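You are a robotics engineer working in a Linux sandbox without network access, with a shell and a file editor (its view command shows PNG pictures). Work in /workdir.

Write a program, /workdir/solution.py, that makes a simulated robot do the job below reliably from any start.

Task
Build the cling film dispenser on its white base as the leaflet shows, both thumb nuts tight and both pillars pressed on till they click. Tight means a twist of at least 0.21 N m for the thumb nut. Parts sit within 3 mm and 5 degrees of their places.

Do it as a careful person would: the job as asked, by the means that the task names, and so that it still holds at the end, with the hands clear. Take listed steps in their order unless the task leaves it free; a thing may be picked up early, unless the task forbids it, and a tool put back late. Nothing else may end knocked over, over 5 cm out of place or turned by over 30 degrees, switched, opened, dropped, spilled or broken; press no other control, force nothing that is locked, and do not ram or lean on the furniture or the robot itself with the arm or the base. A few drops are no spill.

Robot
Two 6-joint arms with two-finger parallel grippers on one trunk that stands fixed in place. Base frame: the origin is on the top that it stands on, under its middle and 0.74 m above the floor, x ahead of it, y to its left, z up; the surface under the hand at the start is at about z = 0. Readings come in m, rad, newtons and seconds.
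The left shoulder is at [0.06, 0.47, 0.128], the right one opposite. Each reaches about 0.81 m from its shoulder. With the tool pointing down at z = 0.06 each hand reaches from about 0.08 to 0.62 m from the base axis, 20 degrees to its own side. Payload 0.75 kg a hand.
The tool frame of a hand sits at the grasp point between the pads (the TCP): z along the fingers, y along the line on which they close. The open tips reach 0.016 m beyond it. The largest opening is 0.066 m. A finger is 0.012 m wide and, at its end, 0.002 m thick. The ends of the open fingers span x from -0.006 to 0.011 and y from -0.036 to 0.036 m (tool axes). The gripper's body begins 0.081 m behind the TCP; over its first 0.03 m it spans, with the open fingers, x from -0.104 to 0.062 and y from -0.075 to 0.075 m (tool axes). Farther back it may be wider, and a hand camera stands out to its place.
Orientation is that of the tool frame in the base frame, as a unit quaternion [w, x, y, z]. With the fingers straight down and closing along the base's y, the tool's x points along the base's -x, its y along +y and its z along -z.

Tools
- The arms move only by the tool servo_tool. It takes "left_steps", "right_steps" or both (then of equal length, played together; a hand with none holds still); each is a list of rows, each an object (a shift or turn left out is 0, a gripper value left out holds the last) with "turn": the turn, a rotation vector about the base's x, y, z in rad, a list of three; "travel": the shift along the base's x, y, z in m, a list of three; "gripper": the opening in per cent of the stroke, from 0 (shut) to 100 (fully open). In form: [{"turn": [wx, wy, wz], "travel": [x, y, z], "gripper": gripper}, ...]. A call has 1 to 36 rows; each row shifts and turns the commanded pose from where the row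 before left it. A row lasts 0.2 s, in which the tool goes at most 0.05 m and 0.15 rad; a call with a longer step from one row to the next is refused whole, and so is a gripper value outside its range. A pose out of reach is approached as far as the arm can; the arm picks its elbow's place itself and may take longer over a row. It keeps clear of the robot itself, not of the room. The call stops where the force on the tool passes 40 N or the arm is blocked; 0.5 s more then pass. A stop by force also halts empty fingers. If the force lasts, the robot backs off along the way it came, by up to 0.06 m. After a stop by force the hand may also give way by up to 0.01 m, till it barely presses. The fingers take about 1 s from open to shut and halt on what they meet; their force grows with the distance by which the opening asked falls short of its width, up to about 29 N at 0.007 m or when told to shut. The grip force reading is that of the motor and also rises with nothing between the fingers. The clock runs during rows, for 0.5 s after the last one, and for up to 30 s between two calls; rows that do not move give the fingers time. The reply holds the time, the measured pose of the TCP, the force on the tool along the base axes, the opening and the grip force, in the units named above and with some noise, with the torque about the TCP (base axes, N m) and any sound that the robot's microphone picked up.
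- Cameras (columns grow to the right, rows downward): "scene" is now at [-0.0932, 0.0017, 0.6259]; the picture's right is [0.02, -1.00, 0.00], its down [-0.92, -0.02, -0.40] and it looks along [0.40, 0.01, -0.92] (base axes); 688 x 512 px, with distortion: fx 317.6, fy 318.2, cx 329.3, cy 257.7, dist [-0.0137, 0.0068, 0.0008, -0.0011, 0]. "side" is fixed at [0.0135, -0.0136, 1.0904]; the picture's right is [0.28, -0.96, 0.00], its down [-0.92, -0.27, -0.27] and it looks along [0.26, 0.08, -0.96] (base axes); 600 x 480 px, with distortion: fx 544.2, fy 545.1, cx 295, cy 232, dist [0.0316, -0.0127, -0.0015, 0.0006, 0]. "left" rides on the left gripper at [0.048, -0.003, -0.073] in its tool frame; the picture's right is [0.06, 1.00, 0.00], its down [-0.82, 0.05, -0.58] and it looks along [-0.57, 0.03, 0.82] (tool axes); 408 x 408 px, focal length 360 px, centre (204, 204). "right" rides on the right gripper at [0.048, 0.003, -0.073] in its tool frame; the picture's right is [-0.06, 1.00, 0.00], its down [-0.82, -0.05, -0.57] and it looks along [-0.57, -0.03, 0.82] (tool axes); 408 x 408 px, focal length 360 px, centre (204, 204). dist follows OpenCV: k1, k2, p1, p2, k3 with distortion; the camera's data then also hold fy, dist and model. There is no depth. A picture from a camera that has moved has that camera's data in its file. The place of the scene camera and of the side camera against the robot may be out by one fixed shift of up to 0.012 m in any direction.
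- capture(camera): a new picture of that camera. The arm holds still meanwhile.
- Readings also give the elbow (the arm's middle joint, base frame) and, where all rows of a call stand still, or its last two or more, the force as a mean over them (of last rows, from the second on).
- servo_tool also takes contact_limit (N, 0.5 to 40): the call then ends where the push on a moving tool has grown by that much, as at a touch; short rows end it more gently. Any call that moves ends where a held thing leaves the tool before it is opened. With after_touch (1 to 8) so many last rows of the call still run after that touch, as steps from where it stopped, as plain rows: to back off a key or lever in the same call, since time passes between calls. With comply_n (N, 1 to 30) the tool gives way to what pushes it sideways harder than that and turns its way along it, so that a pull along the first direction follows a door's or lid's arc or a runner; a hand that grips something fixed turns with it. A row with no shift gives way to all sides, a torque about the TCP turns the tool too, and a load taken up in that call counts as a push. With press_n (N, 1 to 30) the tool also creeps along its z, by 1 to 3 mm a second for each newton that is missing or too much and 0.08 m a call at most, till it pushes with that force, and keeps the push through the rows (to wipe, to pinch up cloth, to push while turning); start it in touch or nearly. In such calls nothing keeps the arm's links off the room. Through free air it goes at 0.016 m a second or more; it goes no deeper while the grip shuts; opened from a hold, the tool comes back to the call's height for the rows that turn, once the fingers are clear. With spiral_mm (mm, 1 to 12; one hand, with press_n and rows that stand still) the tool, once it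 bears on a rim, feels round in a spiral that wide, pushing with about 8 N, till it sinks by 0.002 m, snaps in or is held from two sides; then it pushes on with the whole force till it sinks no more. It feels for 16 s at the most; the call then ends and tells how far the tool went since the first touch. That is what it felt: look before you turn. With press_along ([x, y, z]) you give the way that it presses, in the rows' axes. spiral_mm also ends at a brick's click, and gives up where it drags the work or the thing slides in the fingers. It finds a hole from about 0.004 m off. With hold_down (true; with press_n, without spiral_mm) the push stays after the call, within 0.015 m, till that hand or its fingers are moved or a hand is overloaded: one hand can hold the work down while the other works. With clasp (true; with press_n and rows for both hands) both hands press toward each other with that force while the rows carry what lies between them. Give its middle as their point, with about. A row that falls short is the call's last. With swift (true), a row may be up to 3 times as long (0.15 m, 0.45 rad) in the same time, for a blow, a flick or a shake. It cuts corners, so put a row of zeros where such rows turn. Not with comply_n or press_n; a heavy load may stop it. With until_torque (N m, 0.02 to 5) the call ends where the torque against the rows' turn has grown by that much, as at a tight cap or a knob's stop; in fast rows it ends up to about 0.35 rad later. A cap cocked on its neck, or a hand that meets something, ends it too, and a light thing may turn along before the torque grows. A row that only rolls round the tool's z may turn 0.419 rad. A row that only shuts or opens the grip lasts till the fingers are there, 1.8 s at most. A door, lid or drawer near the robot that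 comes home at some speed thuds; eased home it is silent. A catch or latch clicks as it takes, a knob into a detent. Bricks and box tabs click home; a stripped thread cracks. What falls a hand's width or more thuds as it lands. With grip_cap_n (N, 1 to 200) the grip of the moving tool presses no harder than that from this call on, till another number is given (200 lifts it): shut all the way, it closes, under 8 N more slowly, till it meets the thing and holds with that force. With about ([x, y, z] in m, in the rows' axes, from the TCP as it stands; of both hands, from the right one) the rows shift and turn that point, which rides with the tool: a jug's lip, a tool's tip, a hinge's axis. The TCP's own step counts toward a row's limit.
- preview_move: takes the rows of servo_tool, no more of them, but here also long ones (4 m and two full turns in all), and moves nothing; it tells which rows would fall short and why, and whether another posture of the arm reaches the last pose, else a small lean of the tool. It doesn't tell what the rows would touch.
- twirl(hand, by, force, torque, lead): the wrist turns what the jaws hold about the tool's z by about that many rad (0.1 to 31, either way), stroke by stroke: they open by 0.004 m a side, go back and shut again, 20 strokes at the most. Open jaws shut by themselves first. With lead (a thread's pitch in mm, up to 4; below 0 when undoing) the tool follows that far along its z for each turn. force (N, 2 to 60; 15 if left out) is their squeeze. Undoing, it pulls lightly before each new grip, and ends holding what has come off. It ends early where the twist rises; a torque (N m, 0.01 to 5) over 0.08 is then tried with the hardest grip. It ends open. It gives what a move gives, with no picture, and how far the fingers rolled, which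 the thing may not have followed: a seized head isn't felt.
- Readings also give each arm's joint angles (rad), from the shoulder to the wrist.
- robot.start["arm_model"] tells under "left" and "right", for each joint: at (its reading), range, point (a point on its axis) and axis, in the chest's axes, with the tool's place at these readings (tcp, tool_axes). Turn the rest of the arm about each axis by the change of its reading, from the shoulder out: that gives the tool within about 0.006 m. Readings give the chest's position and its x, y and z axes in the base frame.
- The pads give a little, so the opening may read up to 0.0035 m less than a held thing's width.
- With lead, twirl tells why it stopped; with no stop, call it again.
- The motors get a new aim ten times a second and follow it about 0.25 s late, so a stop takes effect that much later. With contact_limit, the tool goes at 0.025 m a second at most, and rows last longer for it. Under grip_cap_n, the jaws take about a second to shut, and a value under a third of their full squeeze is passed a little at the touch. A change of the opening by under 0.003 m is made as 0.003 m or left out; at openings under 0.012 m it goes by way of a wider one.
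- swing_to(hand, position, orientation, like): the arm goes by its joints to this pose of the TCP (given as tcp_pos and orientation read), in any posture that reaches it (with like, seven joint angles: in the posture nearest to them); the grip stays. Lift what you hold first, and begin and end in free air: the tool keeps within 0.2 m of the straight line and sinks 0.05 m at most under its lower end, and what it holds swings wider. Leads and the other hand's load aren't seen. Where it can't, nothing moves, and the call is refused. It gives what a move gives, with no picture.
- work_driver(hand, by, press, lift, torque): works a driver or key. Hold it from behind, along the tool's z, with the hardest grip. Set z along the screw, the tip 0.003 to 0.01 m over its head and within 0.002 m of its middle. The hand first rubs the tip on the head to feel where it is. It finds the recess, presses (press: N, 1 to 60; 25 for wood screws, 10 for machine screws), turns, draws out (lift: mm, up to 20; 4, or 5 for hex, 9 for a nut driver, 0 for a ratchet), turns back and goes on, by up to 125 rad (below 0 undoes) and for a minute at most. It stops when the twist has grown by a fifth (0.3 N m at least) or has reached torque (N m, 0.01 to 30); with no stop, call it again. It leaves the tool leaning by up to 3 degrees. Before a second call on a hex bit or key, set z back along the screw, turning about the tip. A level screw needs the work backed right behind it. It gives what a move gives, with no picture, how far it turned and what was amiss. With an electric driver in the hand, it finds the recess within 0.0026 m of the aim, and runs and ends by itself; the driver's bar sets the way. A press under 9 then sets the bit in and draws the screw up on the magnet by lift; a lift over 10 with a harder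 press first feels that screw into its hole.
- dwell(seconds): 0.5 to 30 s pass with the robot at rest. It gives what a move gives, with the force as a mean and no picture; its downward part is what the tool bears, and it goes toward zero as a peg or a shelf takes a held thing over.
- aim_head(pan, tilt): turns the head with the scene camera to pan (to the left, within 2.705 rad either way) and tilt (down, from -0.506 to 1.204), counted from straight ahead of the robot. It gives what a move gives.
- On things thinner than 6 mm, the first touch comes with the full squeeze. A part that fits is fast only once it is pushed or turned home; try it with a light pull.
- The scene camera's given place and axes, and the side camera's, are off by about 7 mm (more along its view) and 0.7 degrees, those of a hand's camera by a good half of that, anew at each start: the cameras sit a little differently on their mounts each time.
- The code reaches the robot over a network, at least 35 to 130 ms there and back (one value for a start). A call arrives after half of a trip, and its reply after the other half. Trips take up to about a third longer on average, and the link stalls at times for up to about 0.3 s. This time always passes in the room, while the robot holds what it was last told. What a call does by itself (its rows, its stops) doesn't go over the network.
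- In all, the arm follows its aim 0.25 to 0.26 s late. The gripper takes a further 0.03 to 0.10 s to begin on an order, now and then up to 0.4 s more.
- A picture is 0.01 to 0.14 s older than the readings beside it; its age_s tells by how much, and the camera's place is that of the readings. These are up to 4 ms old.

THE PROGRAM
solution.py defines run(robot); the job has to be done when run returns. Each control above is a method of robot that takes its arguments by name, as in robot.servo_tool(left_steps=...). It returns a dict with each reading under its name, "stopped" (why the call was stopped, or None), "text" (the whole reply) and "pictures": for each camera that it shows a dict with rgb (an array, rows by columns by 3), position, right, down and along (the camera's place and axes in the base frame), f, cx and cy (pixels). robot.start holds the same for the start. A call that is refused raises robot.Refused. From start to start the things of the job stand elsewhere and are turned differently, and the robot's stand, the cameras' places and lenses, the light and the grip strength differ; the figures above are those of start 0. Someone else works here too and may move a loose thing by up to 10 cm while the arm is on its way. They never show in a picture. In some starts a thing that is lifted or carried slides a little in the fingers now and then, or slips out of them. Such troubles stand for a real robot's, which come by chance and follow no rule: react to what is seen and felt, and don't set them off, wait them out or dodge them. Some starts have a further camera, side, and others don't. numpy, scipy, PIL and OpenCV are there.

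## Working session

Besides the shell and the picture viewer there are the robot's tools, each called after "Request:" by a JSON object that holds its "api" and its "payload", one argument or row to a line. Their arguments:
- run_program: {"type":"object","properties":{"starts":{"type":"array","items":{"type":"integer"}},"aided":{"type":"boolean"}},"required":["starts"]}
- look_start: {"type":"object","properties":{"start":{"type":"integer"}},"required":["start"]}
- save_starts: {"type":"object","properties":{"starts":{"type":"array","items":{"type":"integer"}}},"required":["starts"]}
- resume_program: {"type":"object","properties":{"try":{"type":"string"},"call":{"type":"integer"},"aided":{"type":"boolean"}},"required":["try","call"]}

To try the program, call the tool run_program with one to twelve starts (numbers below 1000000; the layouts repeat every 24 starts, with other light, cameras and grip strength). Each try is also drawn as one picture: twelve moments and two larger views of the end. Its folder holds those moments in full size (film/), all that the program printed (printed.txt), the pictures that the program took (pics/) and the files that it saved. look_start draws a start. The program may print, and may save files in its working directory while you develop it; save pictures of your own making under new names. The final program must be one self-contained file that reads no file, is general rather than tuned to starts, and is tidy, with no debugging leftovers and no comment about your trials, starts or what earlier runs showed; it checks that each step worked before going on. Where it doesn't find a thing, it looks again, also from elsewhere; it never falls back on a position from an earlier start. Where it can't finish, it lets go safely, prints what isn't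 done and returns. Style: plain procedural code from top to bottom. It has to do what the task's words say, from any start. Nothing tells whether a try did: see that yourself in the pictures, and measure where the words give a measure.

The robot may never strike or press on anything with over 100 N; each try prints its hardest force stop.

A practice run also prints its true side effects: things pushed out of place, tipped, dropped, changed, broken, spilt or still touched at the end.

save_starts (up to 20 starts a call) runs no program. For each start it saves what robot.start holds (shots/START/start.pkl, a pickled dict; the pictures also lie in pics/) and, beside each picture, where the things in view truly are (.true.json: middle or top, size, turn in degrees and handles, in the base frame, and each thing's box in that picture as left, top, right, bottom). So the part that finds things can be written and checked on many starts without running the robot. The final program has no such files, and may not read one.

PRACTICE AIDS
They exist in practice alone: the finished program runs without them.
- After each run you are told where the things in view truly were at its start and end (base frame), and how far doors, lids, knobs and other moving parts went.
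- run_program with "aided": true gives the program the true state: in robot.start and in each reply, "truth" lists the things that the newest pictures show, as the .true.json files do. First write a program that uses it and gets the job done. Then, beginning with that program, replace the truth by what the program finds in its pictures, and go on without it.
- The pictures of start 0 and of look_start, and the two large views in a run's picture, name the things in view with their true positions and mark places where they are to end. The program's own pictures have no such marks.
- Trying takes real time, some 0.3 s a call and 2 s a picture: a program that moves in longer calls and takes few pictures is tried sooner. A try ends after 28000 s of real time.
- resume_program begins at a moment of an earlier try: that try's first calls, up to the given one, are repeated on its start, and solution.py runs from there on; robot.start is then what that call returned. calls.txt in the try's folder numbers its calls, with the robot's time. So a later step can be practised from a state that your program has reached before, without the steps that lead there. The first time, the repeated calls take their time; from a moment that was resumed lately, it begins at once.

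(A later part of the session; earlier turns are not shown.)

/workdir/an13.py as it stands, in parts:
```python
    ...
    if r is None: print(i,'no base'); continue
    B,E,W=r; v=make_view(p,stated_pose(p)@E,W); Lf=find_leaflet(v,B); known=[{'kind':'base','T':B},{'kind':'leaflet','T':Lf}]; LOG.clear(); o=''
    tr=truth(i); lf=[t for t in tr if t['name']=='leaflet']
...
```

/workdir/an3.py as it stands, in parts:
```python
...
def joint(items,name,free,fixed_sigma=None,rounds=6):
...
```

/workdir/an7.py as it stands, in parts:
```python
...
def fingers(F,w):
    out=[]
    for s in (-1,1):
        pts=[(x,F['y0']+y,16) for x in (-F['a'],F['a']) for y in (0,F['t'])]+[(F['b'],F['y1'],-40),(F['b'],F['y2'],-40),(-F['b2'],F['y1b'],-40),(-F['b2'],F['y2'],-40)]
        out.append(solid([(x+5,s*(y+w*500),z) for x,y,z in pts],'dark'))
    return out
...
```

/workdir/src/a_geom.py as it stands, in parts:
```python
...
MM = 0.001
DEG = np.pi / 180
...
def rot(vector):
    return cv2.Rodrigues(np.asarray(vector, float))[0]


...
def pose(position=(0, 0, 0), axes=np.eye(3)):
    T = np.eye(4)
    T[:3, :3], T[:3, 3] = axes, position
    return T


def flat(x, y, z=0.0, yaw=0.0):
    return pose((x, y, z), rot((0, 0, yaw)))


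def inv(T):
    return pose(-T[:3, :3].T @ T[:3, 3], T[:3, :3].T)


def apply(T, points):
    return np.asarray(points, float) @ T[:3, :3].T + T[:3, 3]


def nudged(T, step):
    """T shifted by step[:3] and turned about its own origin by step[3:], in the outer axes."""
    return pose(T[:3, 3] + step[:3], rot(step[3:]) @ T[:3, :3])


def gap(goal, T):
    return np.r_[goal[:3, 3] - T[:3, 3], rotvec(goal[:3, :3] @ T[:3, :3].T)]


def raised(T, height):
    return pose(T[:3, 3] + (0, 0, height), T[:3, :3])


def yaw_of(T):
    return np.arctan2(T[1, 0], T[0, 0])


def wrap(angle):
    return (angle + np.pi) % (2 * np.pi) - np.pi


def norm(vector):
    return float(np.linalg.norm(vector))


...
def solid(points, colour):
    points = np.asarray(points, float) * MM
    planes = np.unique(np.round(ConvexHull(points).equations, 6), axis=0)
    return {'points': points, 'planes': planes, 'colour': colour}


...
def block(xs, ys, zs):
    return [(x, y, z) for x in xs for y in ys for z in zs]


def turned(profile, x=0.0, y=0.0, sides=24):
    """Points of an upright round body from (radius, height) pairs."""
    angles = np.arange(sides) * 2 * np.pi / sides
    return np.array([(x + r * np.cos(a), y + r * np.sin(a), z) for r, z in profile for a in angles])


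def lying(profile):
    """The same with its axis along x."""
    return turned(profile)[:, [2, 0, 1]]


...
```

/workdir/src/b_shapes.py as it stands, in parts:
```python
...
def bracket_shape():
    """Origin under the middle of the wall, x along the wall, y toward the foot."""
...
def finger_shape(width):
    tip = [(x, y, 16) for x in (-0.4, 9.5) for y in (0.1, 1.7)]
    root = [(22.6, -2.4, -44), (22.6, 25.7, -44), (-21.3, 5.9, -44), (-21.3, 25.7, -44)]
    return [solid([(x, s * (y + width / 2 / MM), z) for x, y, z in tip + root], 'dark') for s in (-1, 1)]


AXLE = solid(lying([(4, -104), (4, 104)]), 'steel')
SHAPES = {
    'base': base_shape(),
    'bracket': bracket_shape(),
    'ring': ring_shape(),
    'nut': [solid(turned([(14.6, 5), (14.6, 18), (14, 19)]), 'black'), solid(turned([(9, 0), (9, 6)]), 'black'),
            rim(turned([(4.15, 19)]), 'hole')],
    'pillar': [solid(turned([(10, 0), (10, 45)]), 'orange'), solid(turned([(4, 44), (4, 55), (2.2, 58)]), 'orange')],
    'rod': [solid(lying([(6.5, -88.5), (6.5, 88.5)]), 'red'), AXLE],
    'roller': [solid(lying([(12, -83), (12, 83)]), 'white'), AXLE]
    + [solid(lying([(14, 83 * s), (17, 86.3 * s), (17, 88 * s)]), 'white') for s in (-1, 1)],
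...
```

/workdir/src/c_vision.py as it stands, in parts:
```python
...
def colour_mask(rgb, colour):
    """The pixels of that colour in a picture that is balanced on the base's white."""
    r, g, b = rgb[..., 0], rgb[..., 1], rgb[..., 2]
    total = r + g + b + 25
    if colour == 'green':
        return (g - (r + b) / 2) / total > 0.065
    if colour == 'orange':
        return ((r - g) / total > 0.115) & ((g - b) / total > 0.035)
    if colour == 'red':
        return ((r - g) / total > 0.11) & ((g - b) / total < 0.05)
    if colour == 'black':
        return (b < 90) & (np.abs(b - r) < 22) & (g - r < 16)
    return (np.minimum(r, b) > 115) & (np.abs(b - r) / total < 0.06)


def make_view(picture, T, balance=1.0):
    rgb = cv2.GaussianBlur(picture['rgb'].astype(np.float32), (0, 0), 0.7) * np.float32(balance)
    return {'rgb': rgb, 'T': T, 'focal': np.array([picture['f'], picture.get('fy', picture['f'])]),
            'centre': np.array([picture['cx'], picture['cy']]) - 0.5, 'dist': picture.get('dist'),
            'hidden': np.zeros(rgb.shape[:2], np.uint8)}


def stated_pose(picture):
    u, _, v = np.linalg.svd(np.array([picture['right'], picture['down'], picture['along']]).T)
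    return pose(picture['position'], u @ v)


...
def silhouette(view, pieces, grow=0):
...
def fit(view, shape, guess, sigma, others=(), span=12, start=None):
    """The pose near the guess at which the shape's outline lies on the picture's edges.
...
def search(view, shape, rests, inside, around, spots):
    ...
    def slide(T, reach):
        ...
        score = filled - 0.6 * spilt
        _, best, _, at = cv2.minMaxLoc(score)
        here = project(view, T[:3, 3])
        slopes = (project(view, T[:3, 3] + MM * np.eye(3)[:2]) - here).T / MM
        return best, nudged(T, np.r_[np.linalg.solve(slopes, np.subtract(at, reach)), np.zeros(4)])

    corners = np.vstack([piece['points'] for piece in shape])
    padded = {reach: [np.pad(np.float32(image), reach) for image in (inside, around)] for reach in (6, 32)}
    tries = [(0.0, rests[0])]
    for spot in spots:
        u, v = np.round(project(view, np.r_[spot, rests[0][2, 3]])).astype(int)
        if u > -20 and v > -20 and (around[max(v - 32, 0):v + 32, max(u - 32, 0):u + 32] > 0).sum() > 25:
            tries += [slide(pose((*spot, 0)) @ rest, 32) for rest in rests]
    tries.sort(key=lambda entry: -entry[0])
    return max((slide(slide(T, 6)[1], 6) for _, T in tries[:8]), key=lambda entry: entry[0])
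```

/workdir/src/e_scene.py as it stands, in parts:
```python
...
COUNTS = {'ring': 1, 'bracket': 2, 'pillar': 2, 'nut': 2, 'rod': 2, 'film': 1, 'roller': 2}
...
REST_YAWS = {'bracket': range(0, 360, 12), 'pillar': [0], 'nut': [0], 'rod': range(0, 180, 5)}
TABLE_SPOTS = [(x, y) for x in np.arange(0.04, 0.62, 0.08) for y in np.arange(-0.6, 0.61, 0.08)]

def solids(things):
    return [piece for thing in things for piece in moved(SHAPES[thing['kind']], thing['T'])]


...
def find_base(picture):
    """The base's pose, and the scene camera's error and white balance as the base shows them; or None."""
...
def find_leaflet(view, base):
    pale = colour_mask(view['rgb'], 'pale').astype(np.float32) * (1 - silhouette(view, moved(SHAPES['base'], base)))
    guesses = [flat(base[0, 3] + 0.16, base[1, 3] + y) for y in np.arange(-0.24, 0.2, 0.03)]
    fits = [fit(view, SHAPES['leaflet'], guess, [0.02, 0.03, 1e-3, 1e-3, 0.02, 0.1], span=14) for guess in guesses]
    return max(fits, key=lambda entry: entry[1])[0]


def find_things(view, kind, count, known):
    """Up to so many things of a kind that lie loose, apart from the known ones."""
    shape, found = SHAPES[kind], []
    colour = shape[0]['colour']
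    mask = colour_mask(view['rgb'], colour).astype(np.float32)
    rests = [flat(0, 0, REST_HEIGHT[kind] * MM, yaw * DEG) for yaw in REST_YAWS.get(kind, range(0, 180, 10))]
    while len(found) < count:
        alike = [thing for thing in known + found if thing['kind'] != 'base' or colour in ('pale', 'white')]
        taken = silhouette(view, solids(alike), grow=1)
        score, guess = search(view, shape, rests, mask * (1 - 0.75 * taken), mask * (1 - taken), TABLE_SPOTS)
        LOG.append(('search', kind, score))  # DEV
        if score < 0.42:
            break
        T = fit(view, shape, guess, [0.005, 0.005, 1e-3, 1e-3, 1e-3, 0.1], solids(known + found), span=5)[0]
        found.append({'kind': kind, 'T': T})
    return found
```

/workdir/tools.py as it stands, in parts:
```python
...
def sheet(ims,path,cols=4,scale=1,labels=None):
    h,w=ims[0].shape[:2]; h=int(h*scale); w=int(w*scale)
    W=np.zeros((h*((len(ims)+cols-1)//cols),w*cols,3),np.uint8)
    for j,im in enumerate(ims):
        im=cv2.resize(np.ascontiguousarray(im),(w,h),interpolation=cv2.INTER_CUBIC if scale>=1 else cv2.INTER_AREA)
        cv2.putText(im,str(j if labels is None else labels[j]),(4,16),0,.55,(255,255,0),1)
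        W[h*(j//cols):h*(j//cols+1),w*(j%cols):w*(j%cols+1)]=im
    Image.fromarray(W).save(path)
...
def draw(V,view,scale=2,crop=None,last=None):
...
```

View /workdir/v/a.png

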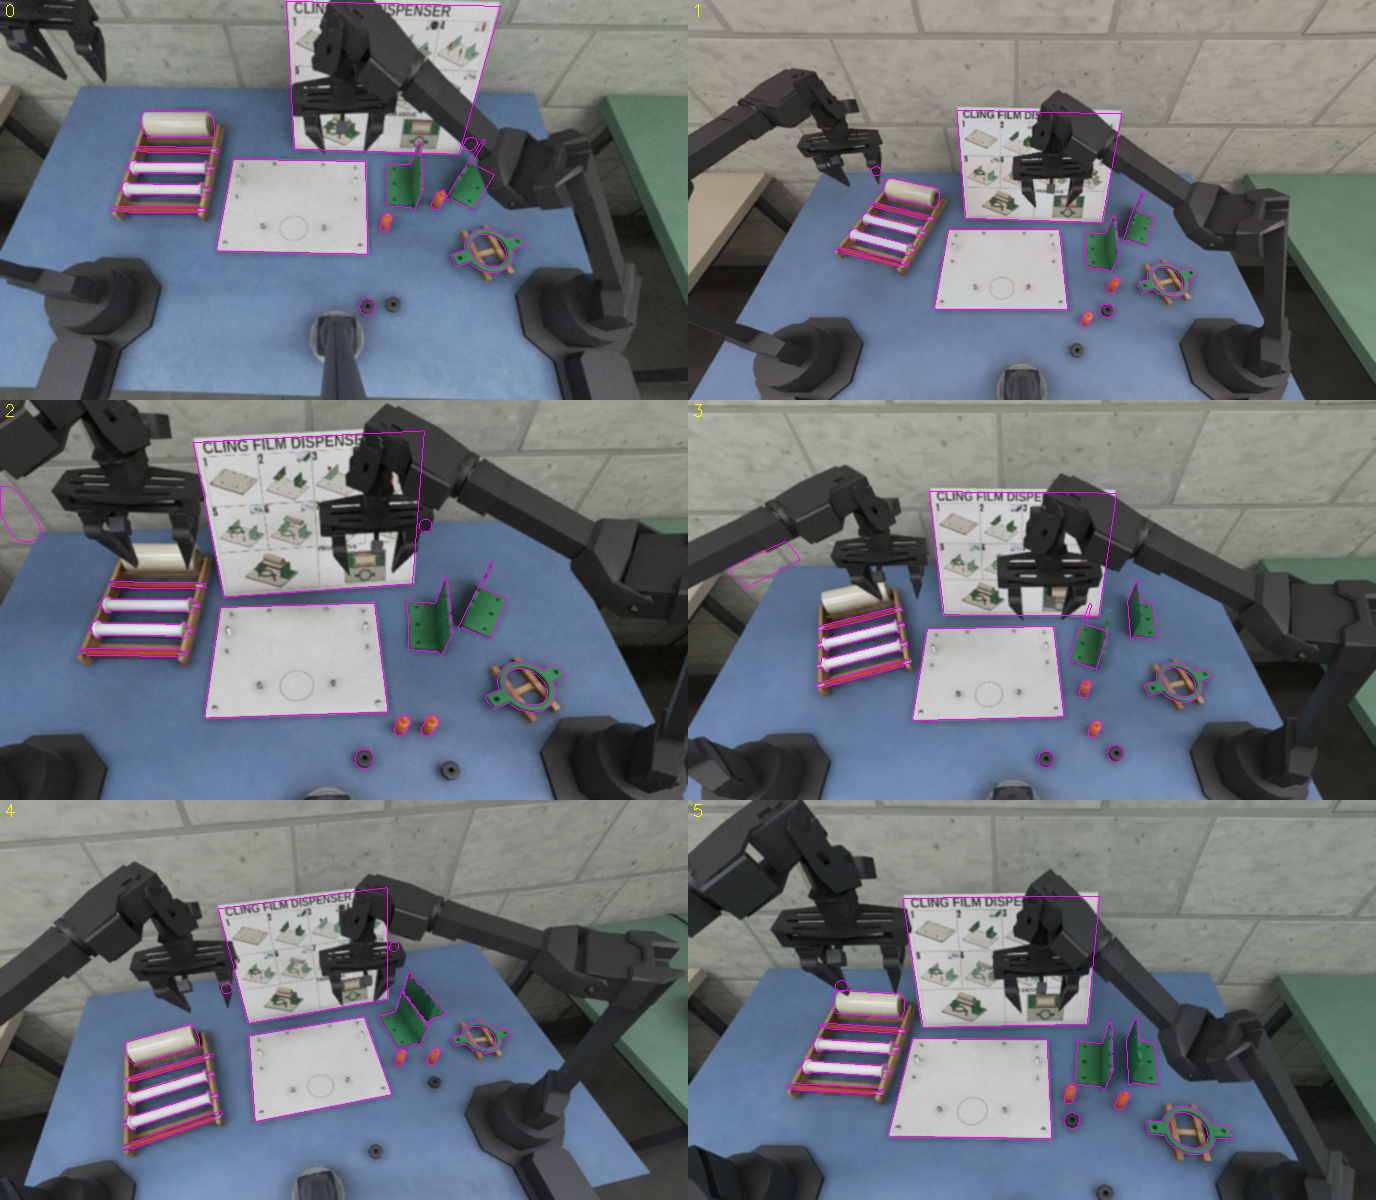

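```bash
cd /workdir && python - <<'EOF'
s=open('/workdir/src/c_vision.py').read()
s=s.replace("return (b < 90) & (np.abs(b - r) < 22) & (g - r < 16)","return (b < 125) & (np.abs(b - r) < 12 + 0.14 * b) & (np.abs(g - r) < 10 + 0.1 * b)")
s=s.replace("return max((slide(slide(T, 6)[1], 6) for _, T in tries[:8]), key=lambda entry: entry[0])",
"""tries = [entry for entry in tries if min(norm(entry[1][:2, 3] - spot) for spot in spots) < 0.06]
    return max([slide(slide(T, 6)[1], 6) for _, T in tries[:8]], key=lambda entry: entry[0], default=(0.0, rests[0]))""")
s=s.replace("tries = [(0.0, rests[0])]","tries = []")
open('/workdir/src/c_vision.py','w').write(s)
s=open('/workdir/src/b_shapes.py').read()
s=s.replace("AXLE = solid(lying([(4, -104), (4, 104)]), 'steel')\n","""def fixtures_shape():
    \"\"\"The feet of the two arms and the camera pole, in the robot's frame.\"\"\"
    shape = [solid(turned([(52, 0), (52, 25)], sides=12), 'dark'), solid(turned([(34, 0), (34, 400)], sides=12), 'dark')]
    for y in (-470, 470):
        shape += [solid(turned([(radius, 0), (radius, top)], 60, y, 12), 'dark') for radius, top in ((108, 20), (70, 160))]
    return shape


""")
s=s.replace("'red'), AXLE]","'red')]").replace("'white'), AXLE]","'white')]")
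s=s.replace("    'bracket': bracket_shape(),","    'robot': fixtures_shape(),\n    'bracket': bracket_shape(),")
open('/workdir/src/b_shapes.py','w').write(s)
s=open('/workdir/src/e_scene.py').read()
s=s.replace("np.arange(0.04, 0.62, 0.08) for y in np.arange(-0.6, 0.61, 0.08)","np.arange(0.02, 0.6, 0.08) for y in np.arange(-0.56, 0.57, 0.08)")
open('/workdir/src/e_scene.py','w').write(s)
s=open('/workdir/an13.py').read()
s=s.replace("known=[{","known=[{'kind':'robot','T':np.eye(4)},{")
open('/workdir/an13.py','w').write(s)
EOF
cat > src/d_arm.py <<'EOF'


# ---------------------------------------------------------------- arm model

JOINTS = [0, 1, 3, 4, 5, 6]
SAG = np.array([0, 1.9, 1.5, 14, 6, 0]) * 1e-3
FRICTION = np.array([3.0, 5.2, 8.0, 3.0, 3.0, 3.2]) * 1e-3
LOAD_FRICTION = np.array([0, 0.9, 0, 0, 0, 0]) * 1e-3
# What calibration estimates: the arm's foot (6), the zeros of the last five joints, the camera's seat (6).
ERROR_SIGMA = np.array([15, 15, 2, 3, 3, 30, 7, 7, 45, 45, 70, 0.6, 0.6, 1.0, 3, 3, 3]) * 1e-3
FULL_OPENING, HAND_LENGTH, EASY_REACH, CRUISE = 0.066, 0.2, 0.572, 0.19


def make_arm(robot, side):
    start = robot.start
    model = start['arm_model'][side]
    axes = np.array(model['axis'])[JOINTS]
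    u, _, v = np.linalg.svd(np.array(model['tool_axes']).T)
    tcp = pose(np.add(model['tcp'], start['chest position']), u @ v)
    arm = {'robot': robot, 'side': side, 'at': np.array(model['at'])[JOINTS], 'tool': tcp,
           'axes': axes / np.linalg.norm(axes, axis=1)[:, None], 'range': np.array(model['range'])[JOINTS],
           'points': np.array(model['point'])[JOINTS] + start['chest position'],
           'seat': inv(tcp) @ stated_pose(start['pictures'][side]), 'sightings': [],
           'trim': np.zeros(6), 'width': start[side + '_width'], 'held': None, 'heard': ''}
    arm['q'], arm['aim'] = arm['at'], tcp
    set_errors(arm, np.zeros(ERROR_SIGMA.size))
    return arm


def set_errors(arm, errors):
    shoulder = pose(arm['points'][1])
    arm['errors'], arm['zeros'] = errors, np.r_[0, errors[6:11]]
    arm['foot'] = nudged(shoulder, errors[:6]) @ inv(shoulder)
    arm['camera'] = nudged(arm['seat'], errors[11:])


def chain(arm, q):
    """The tool's pose as the readings give it, its Jacobian, and gravity's torque on each joint."""
    T, axes, points = np.eye(4), np.zeros((6, 3)), np.zeros((6, 3))
    for j in range(6):
        axes[j], points[j] = T[:3, :3] @ arm['axes'][j], apply(T, arm['points'][j])
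        R = rot(arm['axes'][j] * (q[j] - arm['at'][j]))
        T = T @ pose(arm['points'][j] - R @ arm['points'][j], R)
    T = T @ arm['tool']
    masses = np.triu(np.tile([0.0, 0.9, 0.9, 0.4, 0.8, 0.0], (6, 1)))
    centres = np.vstack([points[0], (points[1] + points[2]) / 2, points[3:], points[5]])
    levers = masses @ centres - masses.sum(1)[:, None] * points
    load = 9.81 * (levers[:, 0] * axes[:, 1] - levers[:, 1] * axes[:, 0])
    return T, np.vstack([np.cross(axes, T[:3, 3] - points).T, axes.T]), load


def tool(arm, q=None):
    """Where the tool truly is, now or at these joint readings."""
    return arm['foot'] @ chain(arm, (arm['q'] if q is None else q) + arm['zeros'])[0]


def wrist_offset(arm, T):
    return apply(T, (0, 0, -HAND_LENGTH)) - apply(arm['foot'], arm['points'][1])


def solve(arm, goal, q=None):
    """Joint readings that put the tool at the goal, near q or in the usual posture; None if there are none."""
    if q is None:
        x, y, _ = wrist_offset(arm, goal)
        azimuth = np.arctan2(y, x)
        q = np.array([azimuth, 0.3, 1.4, 0, 1.5, wrap(azimuth - np.arctan2(-goal[1, 0], -goal[0, 0]))])
    goal = inv(arm['foot']) @ goal
    for _ in range(30):
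        T, J, _ = chain(arm, q + arm['zeros'])
        miss = gap(goal, T)
        if np.abs(miss).max() < 2e-5:
            return q if ((q > arm['range'][:, 0] + 0.05) & (q < arm['range'][:, 1] - 0.05)).all() else None
        step = np.linalg.solve(J.T @ J + 1e-7 * np.eye(6), J.T @ miss)
        q = q + step / max(1.0, np.abs(step).max() / 0.4)
    return None


def read(arm, reply):
    """Takes over a reply's readings; the tool's position sharpens the coarse joint angles."""
    side = arm['side']
    q = np.array(reply[side + '_joint angles'])[JOINTS]
    T, J, _ = chain(arm, q)
    A = np.vstack([np.eye(6) / 0.35e-3, J[:3] / 0.08e-3])
    b = np.r_[np.zeros(6), (reply[side + '_tcp_pos'] - T[:3, 3]) / 0.08e-3]
    arm['q'], arm['width'] = q + np.linalg.lstsq(A, b, rcond=None)[0], reply[side + '_width']
    arm['heard'] += reply['text']
    return reply


def pointing(position, yaw=0.0, lean=(0, 0, 0)):
    """The tool pointing down with its camera looking toward yaw, then leaned by a rotation vector."""
    return pose(position, rot(lean) @ rot((0, 0, yaw)) @ np.diag([-1.0, 1.0, -1.0]))


# ---------------------------------------------------------------- motion

def aim_for(arm, q, way):
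    """The pose to command so that the soft joints get to q, each moving the given way (-1, 0 or 1)."""
    load = chain(arm, q)[2]
    return nudged(chain(arm, q - SAG * load + way * (FRICTION + LOAD_FRICTION * np.abs(load)))[0], arm['trim'])


def play(arm, aims, opening=None, **options):
    """Commands these poses, one row each; false if the arm was stopped."""
    rows, last = [], arm['aim']
    for aim in aims:
        step = gap(aim, last)
        parts = int(max(norm(step[:3]) / 0.045, norm(step[3:]) / 0.14)) + 1
        rows += [{'travel': list(step[:3] / parts), 'turn': list(step[3:] / parts)} for _ in range(parts)]
        last = aim
    if opening is not None:
        rows[0]['gripper'] = float(np.clip(100 * opening / FULL_OPENING, 0, 100))
    for first in range(0, len(rows), 36):
        reply = read(arm, arm['robot'].servo_tool(**{arm['side'] + '_steps': rows[first:first + 36]}, **options))
        if reply['stopped']:
            print('STOPPED', reply['stopped'])  # DEV
            arm['aim'] = chain(arm, arm['q'])[0]
            return False
    arm['aim'] = last
    return True


def follow(arm, path, opening=None, learn=0.6):
    """Runs along a path of joint angles, then slackens the joints so that they stay put."""
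    steps = np.diff([arm['q'], *path], axis=0)
    ways = np.sign(steps) * (np.abs(steps) > 2e-4)
    aims = [aim_for(arm, q, way) for q, way in zip(path, ways)]
    done = play(arm, aims + aims[-1:] + [aim_for(arm, path[-1], 0)], opening)
    LOG.append(('follow', arm['side'], path[-1] - steps.sum(0), path[-1], arm['q'], ways[-1], arm['trim'].copy(), learn, len(steps)))  # DEV
    if done:
        short = chain(arm, arm['q'])[1] @ ((path[-1] - arm['q']) * np.abs(ways[-1]))
        arm['trim'] += learn * np.clip(short, -0.015, 0.015)
    return done


def line(arm, q, goal, speed, end=None):
    """Joint angles along a straight line from q to the goal, with a soft start and stop; None if out of reach."""
    end = solve(arm, goal, q) if end is None else end
    if end is None:
        return None
    start, path = tool(arm, q), []
    step = gap(goal, start)
    rows = int(max(norm(step[:3]) / (0.2 * speed), np.abs(end - q).max() / 0.12) * 1.4) + 2
    ramp = 1 - np.cos(np.pi * np.arange(1, rows + 1) / (rows + 0.6))
    for share in ramp / ramp[-1]:
        between = q + share * (end - q)
        T = nudged(start, step * share)
        if np.abs(end - q).max() > 0.8:
            T[:3, :3] = tool(arm, between)[:3, :3]
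        exact = solve(arm, T, between)
        path.append(between if exact is None else exact)
    return path


def move(arm, goal, speed=0.08, opening=None, learn=0.5):
    path = line(arm, arm['q'], goal, speed)
    return path is not None and follow(arm, path, opening, learn)


def aloft(arm, T, tucked=False):
    """The pose at cruising height, drawn into easy reach; tucked, also away from the leaflet and the pole."""
    T = raised(T, max(0.0, CRUISE - T[2, 3]))
    if tucked:
        T[0, 3] = np.clip(T[0, 3], 0.2, 0.39)
    wrist = wrist_offset(arm, T)
    T[:2, 3] -= wrist[:2] * max(0.0, 1 - np.sqrt(EASY_REACH ** 2 - wrist[2] ** 2) / norm(wrist[:2]))
    return T


def travel(arm, goal, opening=None):
    """Goes up, across at cruising height, and down to the goal."""
    here, q, path = tool(arm), arm['q'], []
    step = gap(goal, here)
    if norm(step[:2]) < 0.035 and norm(step[3:]) < 0.25:
        return move(arm, goal, opening=opening)
    legs = [aloft(arm, here), aloft(arm, here, True), aloft(arm, goal, True), aloft(arm, goal), goal]
    for number, leg in enumerate(legs):
        if number == 4 or np.abs(gap(leg, tool(arm, q))).max() > 0.012:
            part = line(arm, q, leg, 0.18, solve(arm, leg) if number == 2 else None)
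            if part is None:
                return False
            path, q = path + part, part[-1]
    return follow(arm, path, opening)


def settle(arm, goal, side=0.5 * MM, height=1.5 * MM, angle=0.6 * DEG, point=(0, 0, 0), tries=10):
    """Pulses single joints till a point of the tool is that near its goal."""
    tolerance, urge = np.array([side, side, height, angle, angle, angle]), np.zeros(6)
    for attempt in range(tries + 1):
        here = tool(arm) @ pose(point)
        miss = gap(goal @ pose(point), here) / tolerance
        if max(norm(miss[:2]), abs(miss[2]), norm(miss[3:])) < 1 + attempt / tries:
            LOG.append(('settle', arm['side'], attempt, miss * tolerance))  # DEV
            return True
        J = chain(arm, arm['q'])[1]
        J[:3] += np.cross(J[3:].T, here[:3, :3] @ point).T
        J /= tolerance[:, None]
        scatter = np.linalg.norm(J, axis=0) * np.array([0.6, 1.5, 2.5, 2.5, 2.5, 2.5]) * 1e-3
        options = []
        for used in np.array(list(np.ndindex(*[2] * 6)))[1:]:
            A = J * used
            step = np.linalg.solve(A.T @ A + 400 * np.eye(6), A.T @ miss)
            options.append((norm(miss - J @ step) ** 2 + 0.5 * norm(scatter * used) ** 2, tuple(step)))
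        step, before = np.array(min(options)[1]), arm['q']
        pulse = aim_for(arm, before + step, np.sign(step) * (1 + urge))
        if not play(arm, [pulse, pulse, aim_for(arm, before + step, 0)]):
            return False
        short = (before + step - arm['q']) * np.abs(np.sign(step))
        stuck = np.abs(arm['q'] - before) < 0.3 * np.abs(step)
        urge = np.clip(urge + 0.3 * short * np.sign(step) / FRICTION + 0.1 * stuck, -0.6, 1.0)
        arm['trim'] += 0.3 * chain(arm, arm['q'])[1] @ np.clip(short, -0.02, 0.02)
    LOG.append(('settle', arm['side'], 99, miss * tolerance))  # DEV
    return False


def set_fingers(arm, opening):
    return play(arm, [arm['aim']] * 3, opening)


def park(arm, opening=None):
    return travel(arm, pointing((0.3, arm['points'][1][1], 0.25)), opening)


def swing(arm, goal):
    """Goes by the joints to a pose in free air; this also makes the commanded pose known."""
    x, y, z, w = Rotation.from_matrix(goal[:3, :3]).as_quat()
    read(arm, arm['robot'].swing_to(hand=arm['side'], position=list(goal[:3, 3]), orientation=[w, x, y, z]))
    arm['aim'], arm['trim'] = goal, np.zeros(6)
EOF
cat > src/f_hand.py <<'EOF'


# ---------------------------------------------------------------- measuring with the hand cameras

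def hand_view(arm):
    """A new picture from the hand, placed by the calibrated arm, with the fingers masked."""
    picture = arm['robot'].capture(camera=arm['side'])['pictures'][arm['side']]
    view = make_view(picture, arm['camera'])
    view['hidden'] = silhouette(view, finger_shape(arm['width']), grow=4)
    view['T'] = tool(arm) @ arm['camera']
    return view


def best_fit(view, shape, guess, sigma, others, span, steps):
    """The best of several fits, each begun a step away from the guess."""
    fits = [fit(view, shape, guess, sigma, others, span, nudged(guess, np.array(step, float))) for step in steps]
    best = max(fits, key=lambda entry: entry[1])
    fit(view, shape, guess, sigma, others, 3, best[0])  # DEV
    return best


def star(reach, turn=0.0):
    steps = [(0, 0), (reach, 0), (-reach, 0), (0, reach), (0, -reach)][:5 if reach else 1]
    return [(x, y, 0, 0, 0, a) for x, y in steps for a in sorted({0.0, turn, -turn})]


def calibrate(arm, base):
    """Finds the arm's errors that bring all its sightings of the base into agreement."""
    def residuals(errors):
        set_errors(arm, errors)
        return np.concatenate([root @ gap(tool(arm, q) @ arm['camera'] @ seen, base) for q, seen, root in arm['sightings']])

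    errors = arm['errors']
    for _ in range(4):
        miss = residuals(errors)
        J = np.array([(residuals(errors + 1e-6 * e) - miss) / 1e-6 for e in np.eye(errors.size)]).T
        misfit = np.sum(miss.reshape(-1, 6) ** 2, axis=1)
        weight = np.repeat(1 / (1 + misfit / (4 * np.median(misfit) + 20)) ** 2, 6)
        errors = errors - np.linalg.solve(J.T @ (J * weight[:, None]) + np.diag(ERROR_SIGMA ** -2),
                                          J.T @ (weight * miss) + errors / ERROR_SIGMA ** 2)
    set_errors(arm, errors)
    return np.sum(residuals(errors).reshape(-1, 6) ** 2, axis=1)


def sight_base(cell, arm, view, others=()):
    """Measures the base in a hand's picture and sharpens that arm's calibration by it."""
    base, known = cell['base'], len(arm['sightings'])
    steps, span = (star(0.015, 0.07), 30) if known < 2 else (star(0.006), 20) if known < 5 else (star(0), 8)
    doubt = np.array([0.02] * 3 + [0.06] * 3) / (1 if known < 5 else 5)
    T, share, information = best_fit(view, SHAPES['base'], base, doubt, others, span, steps)
    SHOW(view, 'base %.2f' % share)  # DEV
    print('  base', arm['side'], '%.2f' % share, gap(T, base)[:3] * 1000, gap(T, base)[3:] / DEG)  # DEV
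    if share < 0.7:
        return False
    noise = np.linalg.inv(4 * information + 1e-3 * np.eye(6)) + np.diag([0.3 * MM] * 3 + [1.5e-3] * 3) ** 2
    arm['sightings'].append((arm['q'], inv(view['T']) @ T, np.linalg.cholesky(np.linalg.inv(noise)).T))
    arm['misfit'] = calibrate(arm, base)
    view['T'] = tool(arm) @ arm['camera']
    return True


def seat_camera(arm):
    """Finds where the camera sits on the hand from how it sees the fingers."""
    view = make_view(arm['robot'].capture(camera=arm['side'])['pictures'][arm['side']], arm['seat'])
    T, share, _ = best_fit(view, finger_shape(arm['width']), np.eye(4), [3 * MM] * 3 + [6e-3] * 3, (), 30, star(4 * MM))
    SHOW(view, 'fingers %.2f' % share)  # DEV
    if share > 0.7:
        arm['seat'] = pose((-1.1 * MM, 0, 0), rot((0, 2e-3, 0))) @ inv(T) @ arm['seat']
        set_errors(arm, arm['errors'])
    return share > 0.7


def learn_arm(cell, arm):
    """Looks at the base from several sides till the arm's errors are known."""
    sign = np.sign(arm['points'][1][1])
    vantages = [(0.03, 0.09, 0.30, -50, 0), (-0.06, 0.08, 0.22, -130, 8), (0.05, 0.12, 0.20, -80, -8),
                (-0.06, 0.06, 0.21, 0, 10), (0.04, 0.12, 0.21, 50, 0), (-0.07, 0.03, 0.19, -40, -12),
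                (0.05, 0.13, 0.18, 5, 12), (-0.05, 0.1, 0.26, -90, 0), (0.0, 0.1, 0.26, 20, 0)]
    seated = False
    for x, y, distance, yaw, lean in vantages:
        T = pointing((0, 0, 0), sign * yaw * DEG, (0, lean * DEG, 0))
        camera = T @ arm['seat']
        T[:3, 3] = apply(cell['base'], (x, sign * y, 0)) - camera[:3, 2] * distance - camera[:3, 3]
        T[2, 3] = max(T[2, 3], 0.11)
        T[:2, 3] = aloft(arm, T, True)[:2, 3]
        path = line(arm, arm['q'], T, 0.18, solve(arm, T)) if arm['sightings'] else None
        if (follow(arm, path) if path else travel(arm, T, FULL_OPENING)):
            seated = seated or seat_camera(arm)
            if seated and sight_base(cell, arm, hand_view(arm)) and np.sum(arm['misfit'] < 40) >= 7:
                break
    print(arm['side'], 'errors', arm['errors'] * 1000, 'misfit', arm.get('misfit'))  # DEV
    return len(arm['sightings']) >= 5 and park(arm)


def locate(cell, arm, thing, doubt):
    """Measures a resting thing from the hand; false if it is not where it was thought to be."""
    view, T = hand_view(arm), thing['T']
    others = solids([other for other in cell['things'] if other is not thing])
    sigma = np.array([doubt, doubt, 1.2 * MM, 0.01, 0.01, 15 * doubt])
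    steps = star(doubt) + [(*(T[:3, 0] * k * doubt), 0, 0, 0) for k in (-2, 2)]
    found, share, information = best_fit(view, SHAPES[thing['kind']], T, sigma, others, 16, steps)
    spread = np.sqrt(np.diag(np.linalg.inv(information + np.diag(sigma ** -2))))
    SHOW(view, 'locate %s %.2f' % (thing['kind'], share))  # DEV
    print('  locate', thing['kind'], '%.2f' % share, gap(found, T)[:3] * 1000, gap(found, T)[3:] / DEG, 'sd', spread[:3] * 1000)  # DEV
    if share < 0.55 or spread[:2].max() > 1.5 * MM:
        return False
    thing['T'] = found
    return True


def measure_held(cell, arm, view):
    """Measures how the thing lies in the fingers; false if it can't be made out."""
    thing, here = arm['held'], tool(arm)
    guess = here @ arm['grasp']
    lever = np.kron(np.eye(2), here[:3, :3])
    lever[:3, 3:] = np.cross(here[:3, :3].T, guess[:3, 3] - here[:3, 3]).T
    sigma = lever @ np.diag(np.array([2.5 * MM, 0.7 * MM, 2.5 * MM, 0.8 * DEG, 3 * DEG, 1.5 * DEG]) ** 2) @ lever.T
    steps = [lever @ (x * MM, 0, z * MM, 0, 0, 0) for x, z in ((0, 0), (4, 0), (-4, 0), (0, 5))]
    T, share, information = best_fit(view, SHAPES[thing['kind']], guess, sigma, (), 18, steps)
    SHOW(view, 'held %s %.2f' % (thing['kind'], share))  # DEV
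    g = gap(inv(here) @ T, arm['grasp'])  # DEV
    print('  held', thing['kind'], '%.2f' % share, g[:3] * 1000, g[3:] / DEG, 'sd', np.sqrt(np.diag(np.linalg.inv(information + np.linalg.inv(sigma)))) * 1000, 'w %.1f' % (arm['width'] * 1000))  # DEV
    if share < 0.45:
        return False
    arm['grasp'] = inv(here) @ T
    return True
EOF
cat > src/g_plan.py <<'EOF'


# ---------------------------------------------------------------- choosing grips

THICKNESS = {'bracket': 6, 'nut': 29, 'pillar': 20, 'ring': 10, 'rod': 13, 'roller': 24, 'film': 60}
ENTRY = {'bracket': 21.2, 'nut': 15.2, 'pillar': 13.7, 'ring': 13, 'rod': 17.5, 'roller': 28, 'film': 10}
LYING = ('rod', 'roller', 'film')


def grips(kind):
    """Ways to hold a thing: the tool's pose in the thing's frame."""
    point = {'bracket': (0, 0, 72), 'nut': (0, 0, 20), 'pillar': (0, 0, 36), 'ring': (0, 45, 11),
             'rod': (0, 0, 6), 'roller': (0, 0, 6), 'film': (0, 0, 4)}[kind]
    leans = {'nut': [0], 'pillar': [0, -12, 12], 'ring': [0, -10, 10]}.get(kind, [0, -10, 10, -20, 20, -28, 28])
    yaws = (0, np.pi) if kind in ('bracket', 'ring') else (0,)
    return [pointing(np.array(point) * MM, yaw, (0, lean * DEG, 0)) for yaw in yaws for lean in leans]


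def symmetries(kind):
    """Turns that leave a thing looking the same."""
    if kind in LYING:
        return [flat(0, 0, 0, yaw) @ pose(axes=rot((roll * DEG, 0, 0))) for yaw in (0, np.pi) for roll in (0, -10, 10, -20, 20)]
    return [flat(0, 0, 0, yaw * DEG) for yaw in range(0, 360, {'bracket': 360, 'ring': 180}.get(kind, 15))]


def hand_points(opening):
    """Points on the fingers, the camera and the gripper's body, in the tool's frame."""
    points = []
    for finger in finger_shape(opening):
        tip, root = finger['points'][:4], finger['points'][[6, 7, 4, 5]]
        points += [tip + share * (root - tip) for share in np.linspace(0, 1, 13)]
        points += [(tip + share * (root - tip)).mean(0)[None] for share in np.linspace(0, 1, 13)]
    points.append(np.array(block(np.linspace(-104, 62, 15), np.linspace(-75, 75, 13), (-78, -125))) * MM)
    points.append(np.array(block((30, 48, 66), (-22, -7, 7, 22), (-58,))) * MM)
    points.append(np.array(block((-24, 0, 24), np.linspace(-opening / MM / 2 - 28, opening / MM / 2 + 28, 9), (-60,))) * MM)
    return np.vstack(points)


def clearance(points, obstacles):
    least = points[:, 2].min()
    low, high = points.min(0) - 0.02, points.max(0) + 0.02
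    for piece in obstacles:
        if piece['planes'] is not None and (piece['points'].max(0) > low).all() and (piece['points'].min(0) < high).all():
            least = min(least, (points @ piece['planes'][:, :3].T + piece['planes'][:, 3]).max(1).min())
    return least


def awkwardness(arm, T, rise, points, obstacles):
    """How bad a pose is for the tool that comes down on it from that high; infinite if it won't do."""
    stretch = norm(wrist_offset(arm, raised(T, rise)))
    q = solve(arm, T) if stretch < 0.592 else None
    if q is None or abs(q[5]) > 2.7:
        return np.inf
    room = min(clearance(apply(raised(T, height), points), obstacles) for height in (0, 0.02, 0.06))
    if room < 0.5 * MM:
        return np.inf
    tilt = np.arccos(min(1.0, -T[2, 2]))
    return ((tilt / 0.3) ** 2 + (max(0.0, stretch - 0.55) / 0.02) ** 2 + 0.15 * q[5] ** 2
            + 6 * max(0.0, 1 - room / 0.012) ** 2)


def open_for(kind, spare):
    return min(FULL_OPENING, (THICKNESS[kind] + 2 * spare) * MM)


def best_turn(arm, kind, T, grip, spare, obstacles):
    """The best of a thing's equal poses for this grip, and its cost."""
    points = hand_points(open_for(kind, spare))
    options = [(awkwardness(arm, T @ turn @ grip, 0.035, points, obstacles), T @ turn) for turn in symmetries(kind)]
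    return min(options, key=lambda entry: entry[0])


def plan_carry(cell, arm, thing, start, end):
    """The easiest way for this arm to take a thing from one pose to another: cost, grip, and the two poses."""
    kind = thing['kind']
    obstacles = solids([other for other in cell['things'] if other is not thing])
    plans = [(np.inf, None, start, end)]
    for grip in grips(kind):
        putting, there = best_turn(arm, kind, end, grip, 3, obstacles)
        if putting < min(plan[0] for plan in plans):
            taking, here = best_turn(arm, kind, start, grip, 7, obstacles)
            plans.append((putting + taking, grip, here, there))
    return min(plans, key=lambda plan: plan[0])
EOF
cat > src/h_work.py <<'EOF'


# ---------------------------------------------------------------- taking and putting

def upright(thing):
    """The thing's pose with any turn about a lying thing's own axis taken out."""
    T = thing['T']
    return flat(*T[:3, 3], yaw_of(T)) if thing['kind'] in LYING else T


def survey(cell, kinds):
    """Looks over the table, from other head angles too if need be, and notes where the loose things lie."""
    robot = cell['robot']
    for kind in kinds:
        cell['things'] = [thing for thing in cell['things'] if thing['kind'] != kind or thing.get('built')]
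    for glance in ((0, 0), (0.35, 0), (-0.35, 0), (0, -0.2)):
        missing = {kind: COUNTS[kind] - sum(thing['kind'] == kind for thing in cell['things']) for kind in kinds}
        if not any(missing.values()):
            break
        if glance != cell['glance']:
            robot.aim_head(pan=cell['head'][0] + glance[0], tilt=cell['head'][1] + glance[1])
            cell['glance'] = glance
        picture = robot.capture(camera='scene')['pictures']['scene']
        view = make_view(picture, stated_pose(picture) @ cell['scene_error'], cell['balance'])
        for kind, count in missing.items():
            cell['things'] += find_things(view, kind, count, cell['things'])
    print('survey', [(t['kind'], (t['T'][:2, 3] * 1000).round().tolist(), round(yaw_of(t['T']) / DEG)) for t in cell['things'] if t['kind'] in kinds and not t.get('built')])  # DEV


def holding(arm):
    return arm['held'] is not None and -5.5 < arm['width'] / MM - THICKNESS[arm['held']['kind']] < 3


def let_go(arm, spare=3):
    """Slackens the arm, opens the fingers a little and draws them straight up."""
    thing, here = arm['held'], tool(arm)
    play(arm, [aim_for(arm, arm['q'], 0)] * 2)
    set_fingers(arm, open_for(thing['kind'], spare))
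    thing['T'], arm['held'] = here @ arm['grasp'], None
    return rise(arm, 0.04)


def rise(arm, height):
    """Goes straight up that far, or as far as the arm reaches."""
    for share in (1, 0.8, 0.6, 0.4):
        goal = raised(tool(arm), share * height)
        if norm(wrist_offset(arm, goal)) < 0.598:
            return move(arm, goal, 0.05)
    return False


def take(cell, arm, thing, grip):
    """Finds the thing under the hand, grips it and lifts it; false if it isn't held then."""
    kind = thing['kind']
    for doubt in (8 * MM, 3 * MM, 3 * MM):
        before = thing['T']
        above = raised(before @ grip, 0.05)
        above[:2, 3] -= wrist_offset(arm, above)[:2] * max(0.0, 1 - 0.59 / norm(wrist_offset(arm, above))) * 1.2
        if not travel(arm, above, FULL_OPENING) or not locate(cell, arm, thing, doubt):
            return False
        if norm(gap(thing['T'] @ grip, before @ grip)[:3]) < 4 * MM:
            break
    goal = thing['T'] @ grip
    top = max(piece['points'][:, 2].max() for piece in solids([thing]))
    move(arm, raised(goal, min(0.035, top + 0.021 - goal[2, 3])), opening=open_for(kind, 7))
    settle(arm, raised(goal, tool(arm)[2, 3] - goal[2, 3]), 1.2 * MM, 5 * MM, 1.2 * DEG, tries=4)
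    if not move(arm, goal, 0.035, learn=0.3) or not settle(arm, goal, 0.8 * MM, 1.5 * MM, 1.0 * DEG):
        rise(arm, 0.04)
        return False
    set_fingers(arm, 0)
    arm['held'], arm['grasp'] = thing, inv(tool(arm)) @ thing['T']
    arm['grasp'][1, 3] -= (arm['grasp'] @ grip)[1, 3]
    print('  gripped', kind, 'w %.1f' % (arm['width'] * 1000), gap(tool(arm), goal)[:3] * 1000)  # DEV
    if holding(arm) and rise(arm, 0.045) and holding(arm):
        measure_held(cell, arm, hand_view(arm))  # DEV
        return True
    let_go(arm, 7)
    return False


def lower(arm, goal, entry):
    """Feeds the held thing down in short stages; gives how far above its seat it came to rest."""
    height = entry + 4 * MM
    while height > -3 * MM:
        height = max(height - 9 * MM, -3 * MM)
        moved_on = move(arm, raised(goal, height), 0.016, learn=0)
        above = tool(arm)[2, 3] - goal[2, 3]
        print('   lower %.1f' % (height * 1000), gap(tool(arm), goal)[:3] * 1000, gap(tool(arm), goal)[3:] / DEG)  # DEV
        if not moved_on or above > height + 4.5 * MM:
            break
    return above


def put(cell, arm, seat, entry, slack=2 * MM):
    """Lines the held thing up over its seat and lowers it; true once it has come down to within the slack."""
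    thing = arm['held']
    for attempt in range(6):
        hover = raised(seat @ inv(arm['grasp']), entry + 10 * MM)
        if not travel(arm, hover) or not holding(arm):
            return False
        view = hand_view(arm)
        measure_held(cell, arm, view)
        thing['T'] = tool(arm) @ arm['grasp']
        sight_base(cell, arm, view, solids(other for other in cell['things'] if other['kind'] != 'base'))
        offset = 1.1 * MM * (attempt > 1) * np.array([np.cos(attempt * np.pi / 2), np.sin(attempt * np.pi / 2), 0])
        goal = pose(offset) @ seat @ inv(arm['grasp'])
        settle(arm, raised(goal, entry + 4 * MM), height=2 * MM, point=arm['grasp'][:3, 3])
        if lower(arm, goal, entry) < slack:
            return True
        move(arm, raised(goal, entry + 10 * MM), 0.03)
    return False


def carry(cell, arm, thing, plan, entry, slack=2 * MM):
    _, grip, thing['T'], seat = plan
    print('carry', arm['side'], thing['kind'], 'cost %.1f' % plan[0], 'lean', (grip[:3, 2] / DEG)[0].round(), 'q', solve(arm, thing['T'] @ grip), solve(arm, seat @ grip))  # DEV
    return take(cell, arm, thing, grip) and put(cell, arm, seat, entry, slack)


def relay_spot(cell, kind):
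    """A free place on the base that both arms reach."""
    middle = -cell['base'][1, 3]
    if kind == 'bracket':
        return cell['base'] @ flat(0.02, np.clip(middle, -0.09, 0.035))
    return cell['base'] @ flat(-0.1, np.clip(middle, -0.035, 0.035) if abs(middle) < 0.07 else np.sign(middle) * 0.105)


def bring(cell, kind, seat):
    """Brings a loose thing of this kind into its seat, by way of the relay spot if no one arm can; gives the arm."""
    survey(cell, [kind])
    loose = [thing for thing in cell['things'] if thing['kind'] == kind and not thing.get('built')]
    arms = list(cell['arms'].values())
    slack = {'nut': 17 * MM, 'pillar': 9 * MM}.get(kind, 2 * MM)
    direct = [(plan_carry(cell, arm, thing, upright(thing), seat), arm, thing) for arm in arms for thing in loose]
    plan, arm, thing = min(direct, key=lambda entry: entry[0][0])
    if plan[0] > 12:
        spot = relay_spot(cell, kind)
        first = [(plan_carry(cell, one, part, upright(part), spot), one, part) for one in arms for part in loose]
        plan, arm, thing = min(first, key=lambda entry: entry[0][0])
        if not carry(cell, arm, thing, plan, 0.0):
            return None
        let_go(arm, 5)
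        park(arm)
        plan, arm = min([(plan_carry(cell, one, thing, thing['T'], seat), one) for one in arms], key=lambda entry: entry[0][0])
    return arm if carry(cell, arm, thing, plan, ENTRY[kind] * MM, slack) else None
EOF
cat > src/devlog.py <<'EOF'

import pickle, time, traceback
LOG, CALLS, IMS = [], [], []
class Spy:
    def __init__(s, robot): s.r = robot; s.start = robot.start; s.Refused = robot.Refused; CALLS.append(('start', {}, robot.start))
    def __getattr__(s, name):
        def f(**kw):
            r = getattr(s.r, name)(**kw); CALLS.append((name, kw, r))
            extra = [x for x in r['text'].split('\n') if not x.startswith(('time', 'left_', 'right_', 'chest', 'head', 'left joints', 'right joints', 'taken'))]
            if extra: print('   >>', len(CALLS) - 1, name, extra)
            return r
        return f
def SHOW(view, tag):
    IMS.append((len(CALLS) - 1, tag, dict(view, rgb=np.clip(view['rgb'], 0, 255).astype(np.uint8))))
def dump(cell=None):
    if cell:
        cell = dict(cell, robot=None, arms={k: dict(a, robot=None) for k, a in cell['arms'].items()})
    pickle.dump((CALLS, LOG, IMS, cell), open('log.pkl', 'wb'))
EOF
cat > src/exp.py <<'EOF'

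def run(robot):
    robot = Spy(robot)
    np.set_printoptions(linewidth=200, suppress=True, precision=2)
    cell = {'robot': robot, 'arms': {s: make_arm(robot, s) for s in ('left', 'right')}, 'glance': (0, 0), 'head': robot.start['head pan, tilt']}
    try:
        for arm in cell['arms'].values():
            swing(arm, pointing((0.3, arm['points'][1][1], 0.25)))
        picture = robot.capture(camera='scene')['pictures']['scene']
        B, cell['scene_error'], cell['balance'] = find_base(picture)
        cell['base'] = B
        view = make_view(picture, stated_pose(picture) @ cell['scene_error'], cell['balance'])
        cell['things'] = [{'kind': 'robot', 'T': np.eye(4)}, {'kind': 'base', 'T': B}, {'kind': 'leaflet', 'T': find_leaflet(view, B)}]
        survey(cell, list(COUNTS))
        for arm in cell['arms'].values():
            learn_arm(cell, arm)
        seats = [('bracket', flat(0.0565, 0.093)), ('bracket', flat(0.0565, -0.093, 0, np.pi)), ('nut', flat(0.0565, -0.138, 0.006)), ('pillar', flat(-0.0671, -0.068))]
        for kind, seat in seats:
            print('==', kind, len(CALLS), time.process_time())
            arm = bring(cell, kind, B @ seat)
            if arm is None: print('FAILED'); break
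            thing = arm['held']
            if kind == 'nut':
                for i in range(3):
                    r = read(arm, robot.twirl(hand=arm['side'], by=1.0 if i == 0 else 6.0, lead=1.25, torque=0.3, force=15))
                    print(gap(tool(arm) @ arm['grasp'], B @ seat)[:3] * 1000, arm['q'], arm['width'], r['stopped'])
                    SHOW(hand_view(arm), 'twirl')
                arm['aim'] = chain(arm, arm['q'])[0]
            if kind == 'pillar':
                goal = B @ seat
                here = tool(arm)
                for d in range(4, 33, 4):
                    play(arm, [raised(arm['aim'], -0.002), raised(arm['aim'], -0.004)])
                    print(d, gap(tool(arm) @ arm['grasp'], B @ seat)[:3] * 1000, CALLS[-1][2][arm['side'] + '_wrist_force'])
            let_go(arm); thing['built'] = True; thing['T'] = B @ seat
            rise(arm, 0.03); set_fingers(arm, FULL_OPENING); locate(cell, arm, thing, 2 * MM)
            park(arm)
    except Exception:
        print(traceback.format_exc())
    dump(cell)
    print('\n' * 25)
EOF
cat > mk.sh <<'EOF'
cd /workdir; cat src/a_geom.py src/devlog.py src/b_shapes.py src/c_vision.py src/d_arm.py src/e_scene.py src/f_hand.py src/g_plan.py src/h_work.py src/${1:-exp}.py > solution.py; python -m py_compile solution.py
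EOF
cat > show.py <<'EOF'
from tools import *
V=load('a_geom','c_vision')
C,L,I,cell=pickle.load(open(glob.glob(f'runs/{sys.argv[1]}*/log.pkl')[0],'rb'))
sel=[x for x in I if any(a in x[1] for a in sys.argv[2].split(','))]
a,b=(map(int,sys.argv[3].split(':')) if len(sys.argv)>3 else (0,12))
sel=sel[a:b]; print(len(sel))
sheet([cv2.resize(draw(V,x[2],1),(408,408)) for x in sel],'v/a.png',cols=4,scale=float(sys.argv[4]) if len(sys.argv)>4 else .85,labels=[f'{x[0]} {x[1]}' for x in sel])
EOF
bash mk.sh; python an13.py 0 18
```

```text
0 [316.  89.] leaf [-87.  -8.]  rin 10 bra 11 bra 11 pil 12 pil 11 nut 10 nut 489 rod 12 rod 9 fil 13 rol 12 rol 12 [94. 88. 78. 72. 71. 81. 79. 92. 82. 80. 89. 89.] 7.3s
18 [312. -61.] leaf [-90. -12.]  rin 12 bra 10 bra 9 pil 13 pil 11 nut 10 nut 646 rod 13 rod 13 fil 8 rol 10 rol 11 [92. 79. 88. 68. 65. 81. 73. 96. 93. 84. 90. 89.] 6.6s
```

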